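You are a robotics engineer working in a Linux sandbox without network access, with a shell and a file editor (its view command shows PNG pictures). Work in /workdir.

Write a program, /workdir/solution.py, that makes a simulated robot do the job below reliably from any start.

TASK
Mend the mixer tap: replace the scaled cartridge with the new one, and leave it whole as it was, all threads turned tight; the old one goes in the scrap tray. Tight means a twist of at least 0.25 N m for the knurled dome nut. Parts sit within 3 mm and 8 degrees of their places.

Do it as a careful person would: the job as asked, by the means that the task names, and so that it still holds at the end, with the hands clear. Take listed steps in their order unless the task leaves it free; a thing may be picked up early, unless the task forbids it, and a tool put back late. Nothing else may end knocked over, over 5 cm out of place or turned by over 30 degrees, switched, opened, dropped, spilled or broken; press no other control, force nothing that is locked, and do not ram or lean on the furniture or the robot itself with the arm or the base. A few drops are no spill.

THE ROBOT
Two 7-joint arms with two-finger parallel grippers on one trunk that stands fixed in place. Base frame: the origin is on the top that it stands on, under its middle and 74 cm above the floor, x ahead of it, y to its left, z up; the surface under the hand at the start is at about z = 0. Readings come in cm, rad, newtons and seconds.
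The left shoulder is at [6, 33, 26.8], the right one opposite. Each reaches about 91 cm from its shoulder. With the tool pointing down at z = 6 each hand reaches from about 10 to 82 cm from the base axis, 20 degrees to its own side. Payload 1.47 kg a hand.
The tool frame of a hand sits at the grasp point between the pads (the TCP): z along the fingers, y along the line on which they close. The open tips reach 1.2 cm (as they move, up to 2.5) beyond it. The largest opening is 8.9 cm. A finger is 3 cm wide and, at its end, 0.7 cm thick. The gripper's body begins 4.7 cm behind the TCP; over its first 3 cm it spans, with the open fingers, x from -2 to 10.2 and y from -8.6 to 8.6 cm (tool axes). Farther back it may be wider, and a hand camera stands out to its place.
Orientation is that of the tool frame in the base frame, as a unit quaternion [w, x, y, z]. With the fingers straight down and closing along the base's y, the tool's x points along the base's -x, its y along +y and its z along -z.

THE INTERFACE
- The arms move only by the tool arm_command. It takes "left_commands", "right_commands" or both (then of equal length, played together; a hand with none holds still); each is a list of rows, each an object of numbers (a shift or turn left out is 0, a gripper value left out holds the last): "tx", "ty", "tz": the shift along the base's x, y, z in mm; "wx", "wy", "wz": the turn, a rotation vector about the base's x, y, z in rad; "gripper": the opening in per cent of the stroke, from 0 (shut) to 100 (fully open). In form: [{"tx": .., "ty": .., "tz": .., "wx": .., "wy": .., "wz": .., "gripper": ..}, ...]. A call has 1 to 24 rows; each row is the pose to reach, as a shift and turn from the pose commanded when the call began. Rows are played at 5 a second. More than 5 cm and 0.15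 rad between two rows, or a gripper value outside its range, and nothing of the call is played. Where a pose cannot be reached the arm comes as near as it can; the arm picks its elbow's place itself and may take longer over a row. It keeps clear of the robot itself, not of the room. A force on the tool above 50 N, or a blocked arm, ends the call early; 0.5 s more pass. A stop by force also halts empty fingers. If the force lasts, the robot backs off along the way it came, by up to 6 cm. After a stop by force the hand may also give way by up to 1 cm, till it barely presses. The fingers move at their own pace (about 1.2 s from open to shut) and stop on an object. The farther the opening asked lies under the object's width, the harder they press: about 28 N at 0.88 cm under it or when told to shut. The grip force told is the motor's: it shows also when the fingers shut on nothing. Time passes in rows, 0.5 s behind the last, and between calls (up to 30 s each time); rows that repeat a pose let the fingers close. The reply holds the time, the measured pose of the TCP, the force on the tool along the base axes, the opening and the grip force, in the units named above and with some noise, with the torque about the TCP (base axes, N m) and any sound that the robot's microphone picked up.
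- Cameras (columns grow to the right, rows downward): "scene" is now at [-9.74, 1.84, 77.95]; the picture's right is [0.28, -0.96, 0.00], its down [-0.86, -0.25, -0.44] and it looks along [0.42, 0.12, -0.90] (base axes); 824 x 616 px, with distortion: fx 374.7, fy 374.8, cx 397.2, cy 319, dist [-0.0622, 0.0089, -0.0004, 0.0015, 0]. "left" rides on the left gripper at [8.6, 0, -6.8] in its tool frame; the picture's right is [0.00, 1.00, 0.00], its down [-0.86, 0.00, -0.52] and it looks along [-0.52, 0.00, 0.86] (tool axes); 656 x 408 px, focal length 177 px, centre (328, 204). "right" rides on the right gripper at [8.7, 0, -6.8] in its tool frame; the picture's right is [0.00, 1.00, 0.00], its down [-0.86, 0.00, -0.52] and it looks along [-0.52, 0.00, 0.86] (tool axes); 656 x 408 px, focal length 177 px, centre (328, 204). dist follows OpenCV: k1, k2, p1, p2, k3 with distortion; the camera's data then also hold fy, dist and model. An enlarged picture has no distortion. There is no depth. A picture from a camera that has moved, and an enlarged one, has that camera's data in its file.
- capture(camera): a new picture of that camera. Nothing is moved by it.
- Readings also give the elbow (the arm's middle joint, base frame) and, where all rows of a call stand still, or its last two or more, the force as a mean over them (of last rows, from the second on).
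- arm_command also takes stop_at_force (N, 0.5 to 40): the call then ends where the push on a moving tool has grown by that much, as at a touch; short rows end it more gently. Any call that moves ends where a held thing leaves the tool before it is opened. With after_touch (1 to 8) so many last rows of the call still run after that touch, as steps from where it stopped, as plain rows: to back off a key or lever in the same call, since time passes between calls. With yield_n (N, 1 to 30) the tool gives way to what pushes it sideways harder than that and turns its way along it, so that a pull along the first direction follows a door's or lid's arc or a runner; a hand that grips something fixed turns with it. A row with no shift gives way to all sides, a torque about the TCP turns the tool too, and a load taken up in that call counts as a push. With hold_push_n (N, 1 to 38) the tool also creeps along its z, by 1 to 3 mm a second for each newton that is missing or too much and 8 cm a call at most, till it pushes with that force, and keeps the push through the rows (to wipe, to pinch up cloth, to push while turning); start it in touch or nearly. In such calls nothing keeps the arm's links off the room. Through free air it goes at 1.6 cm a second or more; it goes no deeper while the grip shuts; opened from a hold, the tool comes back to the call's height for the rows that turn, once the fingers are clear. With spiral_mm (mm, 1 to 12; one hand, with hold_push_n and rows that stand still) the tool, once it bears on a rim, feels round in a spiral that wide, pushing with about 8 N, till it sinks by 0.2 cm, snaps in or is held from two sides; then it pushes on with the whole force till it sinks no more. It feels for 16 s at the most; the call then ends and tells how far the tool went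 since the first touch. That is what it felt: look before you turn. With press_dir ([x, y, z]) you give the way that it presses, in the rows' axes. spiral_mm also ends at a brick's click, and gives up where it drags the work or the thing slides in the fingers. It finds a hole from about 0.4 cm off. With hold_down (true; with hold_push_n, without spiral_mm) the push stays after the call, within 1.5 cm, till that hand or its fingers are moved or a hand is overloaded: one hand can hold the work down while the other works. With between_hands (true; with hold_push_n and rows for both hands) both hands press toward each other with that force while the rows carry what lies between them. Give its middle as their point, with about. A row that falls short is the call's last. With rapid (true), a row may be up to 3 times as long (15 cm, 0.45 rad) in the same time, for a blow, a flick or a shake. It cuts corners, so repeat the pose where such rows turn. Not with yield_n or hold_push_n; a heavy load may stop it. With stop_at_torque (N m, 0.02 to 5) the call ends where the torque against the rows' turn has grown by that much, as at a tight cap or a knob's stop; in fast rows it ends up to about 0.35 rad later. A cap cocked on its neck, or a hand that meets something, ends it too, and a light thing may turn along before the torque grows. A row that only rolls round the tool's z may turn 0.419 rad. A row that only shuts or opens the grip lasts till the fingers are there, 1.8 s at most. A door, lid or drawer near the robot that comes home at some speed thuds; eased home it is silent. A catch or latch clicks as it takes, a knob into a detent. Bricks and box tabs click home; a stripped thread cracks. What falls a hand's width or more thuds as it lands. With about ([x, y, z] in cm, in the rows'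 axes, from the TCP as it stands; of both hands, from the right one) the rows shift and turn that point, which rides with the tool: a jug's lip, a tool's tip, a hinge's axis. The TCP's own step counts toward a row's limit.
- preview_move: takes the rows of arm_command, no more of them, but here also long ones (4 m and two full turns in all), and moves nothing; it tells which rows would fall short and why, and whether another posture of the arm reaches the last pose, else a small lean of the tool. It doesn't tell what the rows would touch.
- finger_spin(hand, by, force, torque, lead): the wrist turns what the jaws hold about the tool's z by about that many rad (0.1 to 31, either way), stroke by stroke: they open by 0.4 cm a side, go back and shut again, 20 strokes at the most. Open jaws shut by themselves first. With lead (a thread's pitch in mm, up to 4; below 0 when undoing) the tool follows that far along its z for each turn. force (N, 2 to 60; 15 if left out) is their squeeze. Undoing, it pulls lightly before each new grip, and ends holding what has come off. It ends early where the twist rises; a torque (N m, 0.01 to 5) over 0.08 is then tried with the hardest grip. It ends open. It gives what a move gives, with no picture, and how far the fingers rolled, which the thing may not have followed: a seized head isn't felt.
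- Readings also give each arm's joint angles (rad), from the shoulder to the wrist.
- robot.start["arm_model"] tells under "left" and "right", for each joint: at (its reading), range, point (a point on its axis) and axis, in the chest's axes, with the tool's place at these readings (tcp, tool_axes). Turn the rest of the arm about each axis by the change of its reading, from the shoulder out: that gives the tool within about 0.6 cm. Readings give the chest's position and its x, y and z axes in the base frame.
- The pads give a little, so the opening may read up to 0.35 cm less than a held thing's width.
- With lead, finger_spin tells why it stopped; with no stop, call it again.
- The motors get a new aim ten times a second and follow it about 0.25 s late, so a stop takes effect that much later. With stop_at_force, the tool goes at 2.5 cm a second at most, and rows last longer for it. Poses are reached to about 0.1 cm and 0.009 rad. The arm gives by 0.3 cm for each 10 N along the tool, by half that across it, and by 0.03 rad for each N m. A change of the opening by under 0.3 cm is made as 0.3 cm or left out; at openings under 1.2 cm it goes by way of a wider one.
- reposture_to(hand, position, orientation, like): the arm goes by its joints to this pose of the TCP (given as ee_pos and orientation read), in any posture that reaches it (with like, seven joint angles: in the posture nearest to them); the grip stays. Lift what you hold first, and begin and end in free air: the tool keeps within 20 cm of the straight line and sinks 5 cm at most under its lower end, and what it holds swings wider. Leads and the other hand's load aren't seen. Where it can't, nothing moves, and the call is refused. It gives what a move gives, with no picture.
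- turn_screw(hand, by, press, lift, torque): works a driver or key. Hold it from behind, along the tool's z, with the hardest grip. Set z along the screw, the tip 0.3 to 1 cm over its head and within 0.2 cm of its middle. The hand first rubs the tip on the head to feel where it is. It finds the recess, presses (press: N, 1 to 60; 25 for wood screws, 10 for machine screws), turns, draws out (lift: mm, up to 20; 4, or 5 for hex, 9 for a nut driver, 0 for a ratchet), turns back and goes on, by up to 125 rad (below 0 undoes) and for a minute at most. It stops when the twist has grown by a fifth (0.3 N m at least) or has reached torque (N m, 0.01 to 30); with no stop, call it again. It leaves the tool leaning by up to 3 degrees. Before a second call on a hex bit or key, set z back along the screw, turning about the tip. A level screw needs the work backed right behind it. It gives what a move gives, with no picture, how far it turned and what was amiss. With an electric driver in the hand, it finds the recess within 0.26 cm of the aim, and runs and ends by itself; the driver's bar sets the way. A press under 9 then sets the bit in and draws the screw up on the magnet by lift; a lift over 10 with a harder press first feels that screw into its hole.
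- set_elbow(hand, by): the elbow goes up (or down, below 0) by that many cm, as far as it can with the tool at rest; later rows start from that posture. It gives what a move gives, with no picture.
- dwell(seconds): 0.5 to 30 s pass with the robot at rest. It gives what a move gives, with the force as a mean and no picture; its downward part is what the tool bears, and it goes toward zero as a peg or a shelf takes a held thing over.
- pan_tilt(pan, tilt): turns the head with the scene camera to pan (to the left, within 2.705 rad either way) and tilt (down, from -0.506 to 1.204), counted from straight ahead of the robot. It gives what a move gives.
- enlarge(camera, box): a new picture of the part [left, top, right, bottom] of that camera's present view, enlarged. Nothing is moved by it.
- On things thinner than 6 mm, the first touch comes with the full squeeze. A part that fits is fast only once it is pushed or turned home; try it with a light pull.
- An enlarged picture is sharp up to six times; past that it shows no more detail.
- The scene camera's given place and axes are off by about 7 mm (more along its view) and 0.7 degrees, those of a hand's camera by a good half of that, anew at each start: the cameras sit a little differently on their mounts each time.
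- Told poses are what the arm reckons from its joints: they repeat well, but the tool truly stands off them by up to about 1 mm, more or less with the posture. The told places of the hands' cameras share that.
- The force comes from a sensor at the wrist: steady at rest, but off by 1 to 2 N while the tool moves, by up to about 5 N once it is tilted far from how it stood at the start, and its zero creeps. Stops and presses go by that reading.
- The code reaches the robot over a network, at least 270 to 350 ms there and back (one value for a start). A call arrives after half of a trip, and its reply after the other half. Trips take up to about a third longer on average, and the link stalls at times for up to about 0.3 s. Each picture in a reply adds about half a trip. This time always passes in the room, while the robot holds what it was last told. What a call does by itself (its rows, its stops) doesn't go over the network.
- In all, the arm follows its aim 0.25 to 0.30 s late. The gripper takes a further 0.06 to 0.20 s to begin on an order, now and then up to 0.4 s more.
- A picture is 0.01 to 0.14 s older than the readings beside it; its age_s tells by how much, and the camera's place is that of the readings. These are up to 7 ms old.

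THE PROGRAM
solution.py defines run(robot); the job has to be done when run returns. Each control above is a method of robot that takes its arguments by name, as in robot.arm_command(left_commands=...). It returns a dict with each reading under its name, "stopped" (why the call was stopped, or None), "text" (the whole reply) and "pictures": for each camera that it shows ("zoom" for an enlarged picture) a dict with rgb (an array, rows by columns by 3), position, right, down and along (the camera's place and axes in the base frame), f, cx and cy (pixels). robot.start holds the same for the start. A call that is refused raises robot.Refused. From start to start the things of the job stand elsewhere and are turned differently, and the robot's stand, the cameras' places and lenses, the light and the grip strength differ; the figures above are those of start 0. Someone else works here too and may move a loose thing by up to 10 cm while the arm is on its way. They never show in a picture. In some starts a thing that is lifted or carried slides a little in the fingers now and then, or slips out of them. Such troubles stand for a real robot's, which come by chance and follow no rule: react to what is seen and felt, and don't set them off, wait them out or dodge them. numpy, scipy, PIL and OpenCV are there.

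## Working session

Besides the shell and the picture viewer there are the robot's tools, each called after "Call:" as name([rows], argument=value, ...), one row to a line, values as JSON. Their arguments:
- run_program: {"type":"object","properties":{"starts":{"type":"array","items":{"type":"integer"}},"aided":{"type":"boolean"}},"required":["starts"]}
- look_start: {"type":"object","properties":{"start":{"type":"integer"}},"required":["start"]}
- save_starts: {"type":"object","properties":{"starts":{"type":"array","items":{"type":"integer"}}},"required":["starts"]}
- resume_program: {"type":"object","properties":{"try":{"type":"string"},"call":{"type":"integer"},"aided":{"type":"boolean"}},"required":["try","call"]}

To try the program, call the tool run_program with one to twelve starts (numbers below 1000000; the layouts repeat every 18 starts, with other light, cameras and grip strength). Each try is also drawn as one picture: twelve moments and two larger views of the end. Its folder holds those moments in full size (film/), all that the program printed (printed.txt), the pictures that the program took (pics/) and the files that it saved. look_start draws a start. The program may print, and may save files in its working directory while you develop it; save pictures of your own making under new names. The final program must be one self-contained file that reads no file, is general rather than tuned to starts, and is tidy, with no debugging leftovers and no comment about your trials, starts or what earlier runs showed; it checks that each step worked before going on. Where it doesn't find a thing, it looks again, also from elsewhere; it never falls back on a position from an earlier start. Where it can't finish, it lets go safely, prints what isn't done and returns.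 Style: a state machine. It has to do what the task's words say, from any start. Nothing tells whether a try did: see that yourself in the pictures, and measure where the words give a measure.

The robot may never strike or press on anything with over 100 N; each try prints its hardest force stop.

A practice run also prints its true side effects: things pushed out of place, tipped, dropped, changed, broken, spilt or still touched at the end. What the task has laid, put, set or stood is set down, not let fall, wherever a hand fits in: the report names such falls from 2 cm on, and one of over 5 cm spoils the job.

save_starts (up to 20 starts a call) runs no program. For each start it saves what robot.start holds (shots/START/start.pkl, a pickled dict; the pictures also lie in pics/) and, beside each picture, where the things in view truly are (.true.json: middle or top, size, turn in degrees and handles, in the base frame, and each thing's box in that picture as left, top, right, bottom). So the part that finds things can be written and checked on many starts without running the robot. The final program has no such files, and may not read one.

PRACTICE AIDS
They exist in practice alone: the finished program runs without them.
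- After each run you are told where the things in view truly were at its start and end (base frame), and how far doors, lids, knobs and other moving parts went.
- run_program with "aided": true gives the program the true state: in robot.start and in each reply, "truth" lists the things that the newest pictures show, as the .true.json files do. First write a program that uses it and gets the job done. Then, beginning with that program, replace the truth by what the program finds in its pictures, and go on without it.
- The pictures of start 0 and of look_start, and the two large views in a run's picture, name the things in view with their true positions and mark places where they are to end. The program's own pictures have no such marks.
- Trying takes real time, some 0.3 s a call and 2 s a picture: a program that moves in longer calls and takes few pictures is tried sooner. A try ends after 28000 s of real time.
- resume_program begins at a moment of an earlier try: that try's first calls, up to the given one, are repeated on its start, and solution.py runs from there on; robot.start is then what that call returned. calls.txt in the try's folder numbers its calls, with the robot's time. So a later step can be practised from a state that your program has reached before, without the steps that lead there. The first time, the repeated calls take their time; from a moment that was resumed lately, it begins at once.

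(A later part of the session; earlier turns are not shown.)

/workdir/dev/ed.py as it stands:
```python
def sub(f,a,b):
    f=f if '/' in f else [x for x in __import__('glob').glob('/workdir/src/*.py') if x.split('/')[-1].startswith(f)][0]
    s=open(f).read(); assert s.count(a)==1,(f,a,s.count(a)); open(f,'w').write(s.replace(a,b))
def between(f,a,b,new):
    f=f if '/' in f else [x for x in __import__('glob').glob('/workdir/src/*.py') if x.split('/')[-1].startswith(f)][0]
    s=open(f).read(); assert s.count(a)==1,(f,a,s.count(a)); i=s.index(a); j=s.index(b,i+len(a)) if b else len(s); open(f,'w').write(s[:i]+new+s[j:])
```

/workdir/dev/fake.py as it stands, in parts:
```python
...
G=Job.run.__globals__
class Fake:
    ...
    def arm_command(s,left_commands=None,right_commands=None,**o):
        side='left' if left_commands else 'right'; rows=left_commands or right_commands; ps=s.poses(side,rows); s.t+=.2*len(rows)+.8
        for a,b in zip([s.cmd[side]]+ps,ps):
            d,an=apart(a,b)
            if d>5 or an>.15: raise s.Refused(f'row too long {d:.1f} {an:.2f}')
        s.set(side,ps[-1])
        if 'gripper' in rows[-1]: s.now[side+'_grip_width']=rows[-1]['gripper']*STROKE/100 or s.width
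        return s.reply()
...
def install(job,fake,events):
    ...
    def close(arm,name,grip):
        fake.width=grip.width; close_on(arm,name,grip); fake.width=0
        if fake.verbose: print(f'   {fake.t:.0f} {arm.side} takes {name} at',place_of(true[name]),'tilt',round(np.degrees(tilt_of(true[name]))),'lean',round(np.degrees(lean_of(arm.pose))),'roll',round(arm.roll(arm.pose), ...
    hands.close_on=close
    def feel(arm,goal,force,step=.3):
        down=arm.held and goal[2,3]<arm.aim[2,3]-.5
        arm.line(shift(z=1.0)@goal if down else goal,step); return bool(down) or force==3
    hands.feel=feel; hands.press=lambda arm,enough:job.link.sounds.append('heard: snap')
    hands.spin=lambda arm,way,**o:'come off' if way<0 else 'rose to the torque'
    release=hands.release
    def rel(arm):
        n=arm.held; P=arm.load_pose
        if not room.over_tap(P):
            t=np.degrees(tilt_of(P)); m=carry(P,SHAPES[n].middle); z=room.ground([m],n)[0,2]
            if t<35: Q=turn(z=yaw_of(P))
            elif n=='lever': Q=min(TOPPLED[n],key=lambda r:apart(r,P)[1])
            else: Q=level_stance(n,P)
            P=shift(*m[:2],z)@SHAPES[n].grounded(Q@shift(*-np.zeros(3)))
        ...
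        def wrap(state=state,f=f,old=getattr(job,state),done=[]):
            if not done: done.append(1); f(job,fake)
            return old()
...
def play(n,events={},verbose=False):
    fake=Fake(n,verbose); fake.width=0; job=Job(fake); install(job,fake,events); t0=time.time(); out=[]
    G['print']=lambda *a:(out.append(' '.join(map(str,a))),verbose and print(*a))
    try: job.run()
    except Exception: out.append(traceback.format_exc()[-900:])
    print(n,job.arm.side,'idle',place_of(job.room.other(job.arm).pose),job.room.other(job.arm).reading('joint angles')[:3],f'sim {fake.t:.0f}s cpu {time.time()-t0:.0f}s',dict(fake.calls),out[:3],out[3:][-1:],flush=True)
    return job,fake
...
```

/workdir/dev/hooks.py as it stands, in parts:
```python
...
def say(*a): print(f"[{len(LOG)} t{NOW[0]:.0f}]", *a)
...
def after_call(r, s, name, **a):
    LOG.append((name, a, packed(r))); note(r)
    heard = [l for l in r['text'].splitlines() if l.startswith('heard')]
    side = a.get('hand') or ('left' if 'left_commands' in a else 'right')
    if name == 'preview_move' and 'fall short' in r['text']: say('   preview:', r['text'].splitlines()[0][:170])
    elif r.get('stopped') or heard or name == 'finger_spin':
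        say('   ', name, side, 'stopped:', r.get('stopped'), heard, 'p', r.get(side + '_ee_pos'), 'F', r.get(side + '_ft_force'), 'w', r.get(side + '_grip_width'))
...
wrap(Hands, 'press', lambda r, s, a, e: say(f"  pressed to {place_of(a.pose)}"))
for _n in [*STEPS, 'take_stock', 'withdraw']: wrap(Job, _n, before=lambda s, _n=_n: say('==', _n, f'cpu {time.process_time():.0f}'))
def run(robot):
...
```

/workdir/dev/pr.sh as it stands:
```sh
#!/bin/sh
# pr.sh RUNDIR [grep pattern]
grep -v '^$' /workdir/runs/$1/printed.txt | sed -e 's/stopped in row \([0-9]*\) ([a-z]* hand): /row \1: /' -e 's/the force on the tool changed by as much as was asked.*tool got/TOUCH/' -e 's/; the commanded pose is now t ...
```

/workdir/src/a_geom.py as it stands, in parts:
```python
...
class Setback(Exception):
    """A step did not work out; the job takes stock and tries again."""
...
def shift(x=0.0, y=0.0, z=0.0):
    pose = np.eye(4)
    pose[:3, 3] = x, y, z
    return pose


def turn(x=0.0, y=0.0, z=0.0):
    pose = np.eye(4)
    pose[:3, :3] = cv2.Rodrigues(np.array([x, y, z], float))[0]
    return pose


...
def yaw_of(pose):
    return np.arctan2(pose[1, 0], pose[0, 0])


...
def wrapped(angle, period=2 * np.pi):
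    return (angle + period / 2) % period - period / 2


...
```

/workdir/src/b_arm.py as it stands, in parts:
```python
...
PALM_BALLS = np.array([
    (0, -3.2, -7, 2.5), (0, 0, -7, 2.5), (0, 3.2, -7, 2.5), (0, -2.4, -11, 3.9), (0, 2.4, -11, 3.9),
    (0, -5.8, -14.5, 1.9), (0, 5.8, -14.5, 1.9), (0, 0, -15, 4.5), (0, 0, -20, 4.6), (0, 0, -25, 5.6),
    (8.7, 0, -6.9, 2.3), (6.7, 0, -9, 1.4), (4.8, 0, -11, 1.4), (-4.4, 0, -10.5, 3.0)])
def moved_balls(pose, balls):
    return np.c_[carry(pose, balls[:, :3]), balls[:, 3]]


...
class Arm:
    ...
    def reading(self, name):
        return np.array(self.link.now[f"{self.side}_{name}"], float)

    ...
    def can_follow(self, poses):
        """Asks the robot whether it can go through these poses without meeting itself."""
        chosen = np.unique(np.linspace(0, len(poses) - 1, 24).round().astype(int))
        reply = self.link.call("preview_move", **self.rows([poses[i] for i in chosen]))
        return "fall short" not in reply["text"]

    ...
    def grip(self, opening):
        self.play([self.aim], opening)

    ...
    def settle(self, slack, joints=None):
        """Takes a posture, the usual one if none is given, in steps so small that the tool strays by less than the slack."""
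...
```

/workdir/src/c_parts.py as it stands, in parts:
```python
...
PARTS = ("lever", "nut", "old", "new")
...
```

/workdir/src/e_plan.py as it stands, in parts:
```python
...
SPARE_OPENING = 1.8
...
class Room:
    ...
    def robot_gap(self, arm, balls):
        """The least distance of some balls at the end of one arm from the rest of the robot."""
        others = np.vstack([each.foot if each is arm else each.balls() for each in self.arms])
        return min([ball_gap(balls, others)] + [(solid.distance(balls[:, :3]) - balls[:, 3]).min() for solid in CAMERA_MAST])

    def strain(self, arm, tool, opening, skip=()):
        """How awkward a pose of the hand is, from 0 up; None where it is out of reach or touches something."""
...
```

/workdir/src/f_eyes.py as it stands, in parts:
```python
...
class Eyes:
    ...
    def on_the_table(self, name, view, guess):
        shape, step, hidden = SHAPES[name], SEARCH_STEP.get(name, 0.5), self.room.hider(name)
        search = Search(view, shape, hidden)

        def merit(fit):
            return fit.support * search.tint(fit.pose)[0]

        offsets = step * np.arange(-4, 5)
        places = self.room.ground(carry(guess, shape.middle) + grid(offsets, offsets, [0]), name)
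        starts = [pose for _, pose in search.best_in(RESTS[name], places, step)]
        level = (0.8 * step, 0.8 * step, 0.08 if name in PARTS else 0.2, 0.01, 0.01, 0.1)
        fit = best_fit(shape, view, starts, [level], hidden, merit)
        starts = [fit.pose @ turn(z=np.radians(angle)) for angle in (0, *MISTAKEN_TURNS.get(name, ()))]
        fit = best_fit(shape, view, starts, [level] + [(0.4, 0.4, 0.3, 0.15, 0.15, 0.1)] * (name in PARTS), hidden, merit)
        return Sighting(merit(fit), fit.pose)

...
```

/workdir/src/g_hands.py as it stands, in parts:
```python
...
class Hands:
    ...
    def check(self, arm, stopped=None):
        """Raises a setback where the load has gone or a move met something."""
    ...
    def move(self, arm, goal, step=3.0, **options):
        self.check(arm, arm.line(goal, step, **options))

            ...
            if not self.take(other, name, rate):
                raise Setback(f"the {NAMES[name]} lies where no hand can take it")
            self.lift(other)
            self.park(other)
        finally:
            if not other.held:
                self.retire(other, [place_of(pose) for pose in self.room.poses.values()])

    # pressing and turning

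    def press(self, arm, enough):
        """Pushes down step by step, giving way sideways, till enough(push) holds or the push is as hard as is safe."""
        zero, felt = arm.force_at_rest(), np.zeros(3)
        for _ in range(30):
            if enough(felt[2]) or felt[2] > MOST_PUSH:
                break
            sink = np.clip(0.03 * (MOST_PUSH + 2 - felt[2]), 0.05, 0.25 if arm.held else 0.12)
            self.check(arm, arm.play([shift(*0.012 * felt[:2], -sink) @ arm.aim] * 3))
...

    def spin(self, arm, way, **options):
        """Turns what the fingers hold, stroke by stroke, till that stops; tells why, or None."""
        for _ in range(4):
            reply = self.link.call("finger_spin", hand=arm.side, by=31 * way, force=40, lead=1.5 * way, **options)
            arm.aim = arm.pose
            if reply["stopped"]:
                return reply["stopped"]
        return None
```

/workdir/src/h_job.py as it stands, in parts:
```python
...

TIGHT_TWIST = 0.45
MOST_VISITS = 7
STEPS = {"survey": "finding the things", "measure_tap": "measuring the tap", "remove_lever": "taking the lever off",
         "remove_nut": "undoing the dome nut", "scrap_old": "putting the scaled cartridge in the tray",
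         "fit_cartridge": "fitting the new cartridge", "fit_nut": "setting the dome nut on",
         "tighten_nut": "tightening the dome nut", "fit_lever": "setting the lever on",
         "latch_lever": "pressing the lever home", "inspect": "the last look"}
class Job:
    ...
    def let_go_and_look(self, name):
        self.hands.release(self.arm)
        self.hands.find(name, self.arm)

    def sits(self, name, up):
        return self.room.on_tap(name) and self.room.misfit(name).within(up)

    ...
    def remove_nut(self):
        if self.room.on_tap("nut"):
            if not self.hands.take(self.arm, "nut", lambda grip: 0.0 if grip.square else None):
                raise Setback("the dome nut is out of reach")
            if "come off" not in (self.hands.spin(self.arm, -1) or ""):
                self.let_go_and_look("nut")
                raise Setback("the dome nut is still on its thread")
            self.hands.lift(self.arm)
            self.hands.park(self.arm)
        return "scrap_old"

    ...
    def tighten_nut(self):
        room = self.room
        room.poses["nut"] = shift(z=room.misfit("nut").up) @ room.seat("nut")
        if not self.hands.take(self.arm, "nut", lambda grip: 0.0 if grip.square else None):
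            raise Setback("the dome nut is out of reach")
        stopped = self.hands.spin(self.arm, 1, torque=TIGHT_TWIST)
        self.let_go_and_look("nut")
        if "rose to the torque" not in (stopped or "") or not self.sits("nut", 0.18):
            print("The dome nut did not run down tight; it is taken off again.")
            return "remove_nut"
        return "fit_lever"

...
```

```bash
cd /workdir; dev/pr.sh 020_start5 | tail -52
```

```text
[28 t58]     right stopped: row 7: TOUCH p [23.4, 6.08, 2.71] F [0.1, -0.3, -0.1] w 3.81
[28 t58]   lowered lever to [23.38  6.11  0.  ] left -0.03
[37 t73]  right took nut lean 0 roll -0.0 w 5.29 square True
rest 73.3 aim 0.000 is -0.000 [ 0.02 -0.01  0.  ] [ 0.  -0.3  0.3] 27.4 [ 22.99 -15.05  12.16]
undo 74.8 aim -0.020 is -0.014 [ 0.04  0.04 -0.08] [ 0.1 -0.2  0.2] 27.2 [ 22.99 -15.05  12.16]
undo 76.3 aim -0.040 is -0.040 [ 0.04  0.05 -0.07] [-0.1  0.   0.4] 27.1 [ 22.99 -15.05  12.16]
undo 77.8 aim -0.060 is -0.055 [ 0.03  0.07 -0.01] [ 0.4 -0.3  0.5] 26.6 [ 22.99 -15.05  12.17]
undo 79.3 aim -0.080 is -0.079 [ 0.02  0.06 -0.08] [0.5 0.  0.1] 27.3 [ 22.99 -15.05  12.17]
undo 80.8 aim -0.100 is -0.097 [ 0.02  0.   -0.04] [ 0.1 -0.2 -0.1] 27.3 [ 22.99 -15.05  12.17]
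undo 82.3 aim -0.120 is -0.121 [ 0.1   0.04 -0.05] [ 0.4 -0.6 -0.3] 27.3 [ 22.99 -15.05  12.17]
undo 83.8 aim -0.140 is -0.139 [0.09 0.03 0.05] [ 0.2 -0.8  0.2] 27.0 [ 22.99 -15.05  12.17]
undo 85.3 aim -0.160 is -0.157 [ 0.09  0.03 -0.04] [ 0.3 -0.5 -0.4] 28.0 [ 22.99 -15.05  12.17]
undo 86.8 aim -0.180 is -0.182 [ 0.   -0.01  0.01] [ 0.2 -0.2  0.1] 27.6 [ 22.99 -15.05  12.17]
undo 88.3 aim -0.200 is -0.200 [0.02 0.02 0.04] [ 0.2 -0.2  0.1] 27.3 [ 22.99 -15.05  12.17]
undo 89.8 aim -0.300 is -0.301 [0.06 0.05 0.01] [ 0.3 -0.5  0.4] 26.9 [ 23.   -15.06  12.17]
undo 91.3 aim -0.400 is -0.398 [ 0.    0.05 -0.02] [0.3 0.1 0.3] 26.9 [ 23.   -15.06  12.17]
undo 92.9 aim -0.500 is -0.502 [ 0.04 -0.01  0.02] [-0.2 -1.   0.5] 27.4 [ 23.   -15.06  12.17]
undo 94.3 aim -0.600 is -0.598 [ 0.   -0.1   0.04] [ 0.  -0.6  0.1] 26.8 [ 23.   -15.06  12.18]
undo 95.9 aim -0.800 is -0.800 [ 0.09  0.   -0.04] [ 0.6 -0.5  0.1] 26.9 [ 23.01 -15.06  12.18]
undo 97.4 aim -1.000 is -1.004 [0.   0.42 0.02] [ 0.2 -1.1  1.5] 27.2 [ 23.01 -15.06  12.18]
undo 98.9 aim -1.300 is -1.297 [ 0.17 -0.36  0.01] [ 0.5  0.6 -0.2] 26.9 [ 23.02 -15.06  12.18]
undo 100.4 aim -1.600 is -1.603 [ 0.46 -0.25  0.04] [-1.8 -1.7  1.2] 27.2 [ 23.03 -15.06  12.16]
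tight 101.9 aim -1.300 is -1.305 [ 0.02  0.05 -0.03] [ 1.9  0.8 -0.2] 27.3 [ 23.02 -15.06  12.14]
tight 103.5 aim -1.000 is -1.001 [ 0.06 -0.27 -0.03] [0.5 0.3 0.2] 26.6 [ 23.01 -15.02  12.1 ]
tight 105.9 aim -0.800 is -0.802 [ 0.08 -0.02 -0.03] [ 1.6  1.3 -3.3] 27.1 [ 23.01 -15.02  12.09]
tight 108.2 aim -0.600 is -0.601 [ 0.09  0.   -0.03] [ 2.   1.9 -3. ] 27.2 [ 23.   -15.02  12.09]
tight 109.6 aim -0.500 is -0.502 [0.04 0.01 0.03] [ 1.7  2.  -3.2] 27.0 [ 23.   -15.02  12.08]
tight 111.1 aim -0.400 is -0.401 [ 0.08 -0.03 -0.01] [ 1.8  1.7 -3.4] 27.0 [ 23.   -15.02  12.08]
tight 112.7 aim -0.300 is -0.301 [0.04 0.01 0.  ] [ 1.9  1.8 -3.5] 27.0 [ 23.   -15.02  12.08]
tight 114.2 aim -0.250 is -0.252 [ 0.04 -0.04  0.05] [ 1.6  1.9 -3.3] 26.8 [ 22.99 -15.02  12.08]
tight 115.7 aim -0.200 is -0.205 [0.11 0.01 0.01] [ 1.9  1.4 -3.5] 27.0 [ 22.99 -15.02  12.08]
tight 117.2 aim -0.150 is -0.150 [ 0.06 -0.01  0.01] [ 1.9  1.8 -4. ] 26.8 [ 22.99 -15.02  12.08]
tight 118.7 aim -0.100 is -0.102 [ 0.05 -0.05  0.05] [ 1.4  2.1 -3.8] 26.7 [ 22.99 -15.02  12.08]
tight 120.2 aim -0.050 is -0.055 [0.05 0.01 0.08] [ 2.3  1.4 -3.7] 26.4 [ 22.99 -15.02  12.08]
tight 121.7 aim 0.000 is -0.002 [ 0.05 -0.01  0.14] [ 2.   1.7 -3.6] 26.8 [ 22.99 -15.02  12.07]
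tight 123.2 aim 0.050 is 0.040 [ 0.1  -0.03  0.19] [ 1.4  1.7 -3.5] 27.0 [ 22.99 -15.02  12.07]
tight 124.7 aim 0.100 is 0.092 [ 0.09 -0.02  0.21] [ 1.8  1.2 -3.8] 26.9 [ 22.99 -15.01  12.07]
tight 126.2 aim 0.150 is 0.132 [ 0.05 -0.02  0.46] [ 1.6  1.  -4.1] 27.0 [ 22.99 -15.01  12.07]
tight 127.7 aim 0.200 is 0.184 [0.06 0.03 0.47] [ 0.  -0.4 -3.1] 27.3 [ 22.96 -15.03  12.1 ]
tight 129.1 aim 0.300 is 0.284 [ 0.   -0.02  0.53] [ 0.  -0.9  0. ] 27.6 [ 22.96 -15.02  12.15]
tight 130.7 aim 0.400 is 0.387 [ 0.08 -0.03  0.41] [ 0.  -0.3  0. ] 27.7 [ 22.97 -15.02  12.24]
tight 133.0 aim 0.500 is 0.494 [ 0.03 -0.01  0.15] [-0.4 -0.8 -0.1] 27.5 [ 22.98 -15.02  12.28]
tight 134.5 aim 0.600 is 0.575 [ 0.01 -0.01  0.68] [-0.5 -0.6  0.1] 26.4 [ 22.97 -15.01  12.28]
tight 136.1 aim 0.800 is 0.783 [ 0.01 -0.02  0.48] [-0.4 -0.6  0.4] 27.7 [ 22.97 -15.    12.26]
{'name': 'knurled dome nut', 'centre': [23.0, -15.0, 10.9], 'size': [5.2, 5.2, 2.6], 'yaw': -15.0, 'tilt': 0, 'foot_top_z': [9.6, 12.2]}
undone 139.9 aim -1.600 is -1.596 [ 0.12  0.   -0.34] [ 2.3 -0.7  0.1] 27.4 [ 23.   -15.    12.27]
[80 t141]     right stopped: row 2: the torque grew by the amount asked p [23.02, -15.02, 12.24] F [-0.1, -0.7, 0.1] w 5.29
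fast 141.0 aim -1.581 is -1.581 [ 0.14 -0.03 -0.43] [-0.1 -0.7  0.1] 27.4 [ 23.02 -15.02  12.24]
row 2: the torque grew by the amount asked
rest 142.5 aim -1.581 is -1.587 [ 0.29 -0.24 -0.19] [ 0.6 -0.7  0.1] 27.6 [ 23.02 -15.02  12.25]
{'name': 'knurled dome nut', 'centre': [23.0, -15.0, 10.9], 'size': [5.2, 5.2, 2.6], 'yaw': -12.0, 'tilt': 0, 'foot_top_z': [9.6, 12.2]}
[82 t142] END cpu 12
```

```bash
cd /workdir/dev; python - <<'E'
from ed import *
between('g','''
    def spin(self, arm, way, **options):''',None,'''

# ---------------------------------------------------------------- turning the nut

PITCH, THREAD_LENGTH = 0.15, 0.6
MOST_TURNING = 45.0
SNUG_TWIST, ENOUGH_TWIST, FULL_TWIST = 0.1, 0.32, 0.42


class Strokes:
    """Turns the nut in the working hand by rolls of the wrist, following its thread, with a new grip for each roll."""

    def __init__(self, hands, way):
        self.hands, self.arm, self.way = hands, hands.main, way
        self.axis, self.done, self.turned = self.arm.aim, 0.0, 0.0
        self.first, self.last = -self.room_to_roll(-way), self.room_to_roll(way)
        if self.last - self.first < 1.0:
            raise Setback("the hand has no room to turn the dome nut")

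    def room_to_roll(self, way):
        arm, room, opening, tools = self.arm, self.hands.room, self.arm.opening + SPARE_OPENING, []
        for roll in way * np.arange(0.2, 5.3, 0.2):
            tool = self.axis @ turn(z=-roll)
            if (abs(arm.roll(self.axis) + roll) > 2.5 or room.strain(arm, tool, opening) is None
                    or room.robot_gap(arm, moved_balls(tool, PALM_BALLS)) < 0.5):
                break
            tools.append(tool)
        while tools and not arm.can_follow(tools):
            del tools[-2:]
        return 0.2 * len(tools)

    def pose(self, done, turned):
        """The tool's pose when a stroke has gone so far, and the nut has been turned by so much in all."""
        rise = min(THREAD_LENGTH, turned * PITCH / (2 * np.pi))
        return shift(z=self.way * rise) @ self.axis @ turn(z=-self.way * done)

    def advance(self, goal, step, **options):
        """Goes on with the stroke; tells whether the twist stopped it."""
        gains = np.linspace(0, goal - self.done, 2 + int(abs(goal - self.done) / step))[1:]
        stopped = self.arm.play([self.pose(self.done + gain, self.turned + gain) for gain in gains], **options)
        twisted, middle = "torque grew" in (stopped or ""), (self.first + self.last) / 2
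        self.hands.check(self.arm, None if twisted else stopped)
        done = middle + wrapped(self.way * (yaw_of(self.arm.aim) - yaw_of(self.axis)) - middle)
        self.done, self.turned = done, self.turned + done - self.done
        return twisted

    def grip_anew(self):
        arm, above = self.arm, shift(z=3.0)
        arm.held = None
        try:
            arm.grip(arm.hold.width + SPARE_OPENING)
            self.hands.move(arm, above @ self.pose(self.done, self.turned))
            back = np.linspace(self.done, self.first, 2 + int((self.done - self.first) / 0.4))[1:]
            self.hands.check(arm, arm.play([above @ self.pose(done, self.turned) for done in back]))
            self.hands.settle(arm)
            self.hands.move(arm, self.pose(self.first, self.turned), 1.0, stop_at_force=15)
        finally:
            arm.held = "nut"
        arm.grip(0)
        self.done = self.first

    def undo(self):
        """Turns till a light pull lifts the nut; tells whether it came to that."""
        while self.turned < MOST_TURNING:
            self.advance(self.last, 0.4)
            if not self.hands.feel(self.arm, shift(z=0.9) @ self.arm.aim, 6, step=0.1):
                return True
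            self.hands.move(self.arm, self.pose(self.done, self.turned))
            self.grip_anew()
        return False

    def tighten(self):
        """Runs the nut down, then turns on in small steps till it is tight; gives the twist that it withstood."""
        zero = np.median([self.twist_at(self.done) for _ in range(3)])
        while self.turned < MOST_TURNING:
            if self.done > self.last - 0.65:
                self.grip_anew()
            if self.advance(self.last - 0.5, 0.15, stop_at_torque=0.2):
                twists = []
                while len(twists) < 3 or (SNUG_TWIST < np.median(twists[-3:]) < FULL_TWIST and len(twists) < 15):
                    twists.append(self.twist_at(self.done + 0.03) - zero)
                if (twist := np.median(twists[-5:] if len(twists) == 15 else twists[-3:])) > ENOUGH_TWIST:
                    return twist
        return 0.0

    def twist_at(self, goal):
        self.advance(goal, 0.1)
        return self.arm.reading("moment")[2]
''')
sub('g','    # pressing and turning\n','    # pressing\n')
sub('h','TIGHT_TWIST = 0.45\n','')
sub('h','''            if "come off" not in (self.hands.spin(self.arm, -1) or ""):
''','''            if not Strokes(self.hands, 1).undo():
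''')
sub('h','''        stopped = self.hands.spin(self.arm, 1, torque=TIGHT_TWIST)
        self.let_go_and_look("nut")
        if "rose to the torque" not in (stopped or "") or not self.sits("nut", 0.18):
            print("The dome nut did not run down tight; it is taken off again.")
            return "remove_nut"
''','''        twist = Strokes(self.hands, -1).tighten()
        self.let_go_and_look("nut")
        if twist < ENOUGH_TWIST or not self.sits("nut", 0.35):
            print("The dome nut did not run down tight; it is taken off again.")
            return "remove_nut"
        print(f"The dome nut withstands {twist:.2f} N m.")
''')
sub('f','0.08 if name in PARTS else 0.2, 0.01','0.2 if name in ("whole", "leaflet") else 0.06, 0.01')
sub('./fake.py',"    hands.spin=lambda arm,way,**o:'come off' if way<0 else 'rose to the torque'\n","""    def und(s): fake.calls[f'range{s.way} {s.last-s.first:.1f}']=round(s.arm.roll(s.axis),1); s.advance(s.last,.4); fake.width=5.25; s.grip_anew(); fake.width=0; return .5
    G['Strokes'].undo=G['Strokes'].tighten=und
""")
sub('./fake.py',"if d>5 or an>.15:","if d>5 or an>(.419 if abs(a[2,2]-b[2,2])<1e-3 and d<.1 else .15):")
sub('./hooks.py',"for _n in [*STEPS,","""wrap(Strokes, 'advance', lambda r, s, g, step, **k: say(f"   stroke done {s.done:.2f} of {s.first:.1f}..{s.last:.1f} turned {s.turned:.2f} M {s.arm.reading('moment')} F {s.arm.force} j {s.arm.reading('joint angles')[2::2]}"))
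for _n in [*STEPS,""")
sub('./hooks.py',"elif r.get('stopped') or heard or name == 'finger_spin':","elif r.get('stopped') or heard:")
E
export OMP_NUM_THREADS=1 OPENBLAS_NUM_THREADS=1; (timeout 560 python fake.py 0 1 2 3 4 5 6 7 8 | cut -c1-400) & (timeout 560 python fake.py 9 15 10 11 12 13 14 16 17 | cut -c1-400); wait
```

```text
0 right idle [18.99 55.51 38.  ] [ 0.32 -1.11 -0.6 ] sim 222s cpu 8s {'short': 0, 'shots': 8, 'puts': 7, 'range1 2.8': -1.1, 'range-1 2.8': -1.1} ['The dome nut withstands 0.50 N m.', 'The tap is mended.'] []
1 left idle [ 32. -33.  38.] [ 0.   -0.71  0.  ] sim 258s cpu 7s {'short': 0, 'shots': 8, 'puts': 8, 'range1 4.8': 0.1, 'range-1 4.8': 0.1} ['The dome nut withstands 0.50 N m.', 'The tap is mended.'] []
2 right idle [28.52 46.01 38.  ] [ 0.84 -1.1  -0.6 ] sim 226s cpu 7s {'short': 0, 'shots': 8, 'puts': 7, 'range1 4.8': -0.0, 'range-1 4.8': -0.0} ['The dome nut withstands 0.50 N m.', 'The tap is mended.'] []
3 right idle [24.39 51.37 38.  ] [ 0.58 -1.11 -0.6 ] sim 232s cpu 5s {'short': 0, 'shots': 8, 'puts': 7, 'range1 4.8': 0.1, 'range-1 4.8': 0.1} ['The dome nut withstands 0.50 N m.', 'The tap is mended.'] []
4 left idle [ 32.   -32.99  38.  ] [ 0.   -0.71  0.  ] sim 256s cpu 6s {'short': 0, 'shots': 8, 'puts': 8, 'range1 4.8': 0.1, 'range-1 4.8': 0.1} ['The dome nut withstands 0.50 N m.', 'The tap is mended.'] []
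5 right idle [40.77 23.67 38.  ] [ 0.26 -0.38  0.  ] sim 229s cpu 10s {'short': 0, 'shots': 8, 'puts': 7, 'range1 4.8': -0.0, 'range-1 4.8': -0.0} ['The dome nut withstands 0.50 N m.', 'The tap is mended.'] []
6 right idle [31.99 33.   38.  ] [-0.   -0.71  0.  ] sim 237s cpu 6s {'short': 0, 'shots': 8, 'puts': 7, 'range1 4.8': -0.3, 'range-1 4.8': -0.3} ['The dome nut withstands 0.50 N m.', 'The tap is mended.'] []
7 left idle [ 40.77 -23.67  38.  ] [ 1.09 -0.49 -0.6 ] sim 230s cpu 6s {'short': 0, 'shots': 8, 'puts': 7, 'range1 4.8': 0.1, 'range-1 4.8': 0.1} ['The dome nut withstands 0.50 N m.', 'The tap is mended.'] []
8 left idle [ 31.99 -33.    38.  ] [ 0.   -0.71  0.  ] sim 233s cpu 5s {'short': 0, 'shots': 8, 'puts': 7, 'range1 4.8': 0.1, 'range-1 4.8': 0.1} ['The dome nut withstands 0.50 N m.', 'The tap is mended.'] []
9 right idle [40.77 23.65 38.  ] [ 0.26 -0.38  0.  ] sim 223s cpu 6s {'short': 0, 'shots': 8, 'puts': 7, 'range1 4.8': -0.1, 'range-1 4.8': -0.1} ['The dome nut withstands 0.50 N m.', 'The tap is mended.'] []
15 right idle [24.38 51.38 38.  ] [ 0.58 -1.11 -0.6 ] sim 246s cpu 6s {'short': 4, 'shots': 8, 'puts': 7, 'range1 4.8': 0.1, 'range-1 4.8': 0.1} ['The dome nut withstands 0.50 N m.', 'The tap is mended.'] []
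10 right idle [28.52 46.   38.  ] [ 0.83 -1.1  -0.6 ] sim 224s cpu 6s {'short': 0, 'shots': 8, 'puts': 7, 'range1 4.8': 0.0, 'range-1 4.8': 0.0} ['The dome nut withstands 0.50 N m.', 'The tap is mended.'] []
11 right idle [40.75 23.67 38.  ] [ 0.26 -0.38  0.  ] sim 221s cpu 6s {'short': 0, 'shots': 8, 'puts': 7, 'range1 4.8': -0.1, 'range-1 4.8': -0.1} ['The dome nut withstands 0.50 N m.', 'The tap is mended.'] []
12 right idle [31.13 39.74 38.  ] [ 1.11 -1.11 -0.6 ] sim 229s cpu 18s {'short': 0, 'shots': 8, 'puts': 7, 'range1 4.8': 0.0, 'range-1 4.8': 0.0} ['The dome nut withstands 0.50 N m.', 'The tap is mended.'] []
13 right idle [31.11 26.26 38.  ] [ 0.26 -0.71  0.  ] sim 263s cpu 6s {'short': 0, 'shots': 8, 'puts': 8, 'range1 4.8': -0.3, 'range-1 4.8': -0.3} ['The dome nut withstands 0.50 N m.', 'The tap is mended.'] []
14 right idle [40.77 23.69 38.  ] [ 0.26 -0.38  0.  ] sim 251s cpu 6s {'short': 0, 'shots': 8, 'puts': 8, 'range1 4.8': 0.1, 'range-1 4.8': 0.1} ['The dome nut withstands 0.50 N m.', 'The tap is mended.'] []
16 right idle [28.51 46.   38.  ] [ 0.84 -1.11 -0.6 ] sim 227s cpu 8s {'short': 0, 'shots': 8, 'puts': 7, 'range1 4.8': -0.1, 'range-1 4.8': -0.1} ['The dome nut withstands 0.50 N m.', 'The tap is mended.'] []
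17 left idle [ 19.   -55.52  38.  ] [ 0.32 -1.11 -0.6 ] sim 226s cpu 5s {'short': 0, 'shots': 8, 'puts': 7, 'range1 4.8': -0.5, 'range-1 4.8': -0.5} ['The dome nut withstands 0.50 N m.', 'The tap is mended.'] []
```

```bash
cd /workdir; ls; ls dev src; wc -l src/*.py
```

```text
dev
pics
runs
shots
solution.py
src
start0
dev:
build.sh
c1.py
cal0.pkl
cal0.py
cal009.npy
data.py
dims.py
e1.py
e2.py
e3.py
ed.py
fake.py
g1.py
g2.py
g3.py
g4.py
h2.py
hooks.py
hough.py
job0.py
k1.py
k2.py
lm.py
m.png
mont.py
o1.py
o2.py
p1.py
pr.sh
r1.py
replay.py
sheet_left_0.png
sheet_left_1.png
sheet_left_2.png
sheet_right_0.png
sheet_right_1.png
sheet_right_2.png
sheet_scene_0.png
sheet_scene_1.png
sheet_scene_2.png
src_v0
t1.py
t2.py
t3.py
tab.py
vis.py
x1.py
x2.py
x3.py
x4.py
x5.py
x6.py
x7.py
x8.py
xlib.py

src:
a_geom.py
b_arm.py
c_parts.py
d_vision.py
e_plan.py
f_eyes.py
g_hands.py
h_job.py
  219 src/a_geom.py
  223 src/b_arm.py
  111 src/c_parts.py
  310 src/d_vision.py
  284 src/e_plan.py
  144 src/f_eyes.py
  358 src/g_hands.py
  250 src/h_job.py
 1899 total
```

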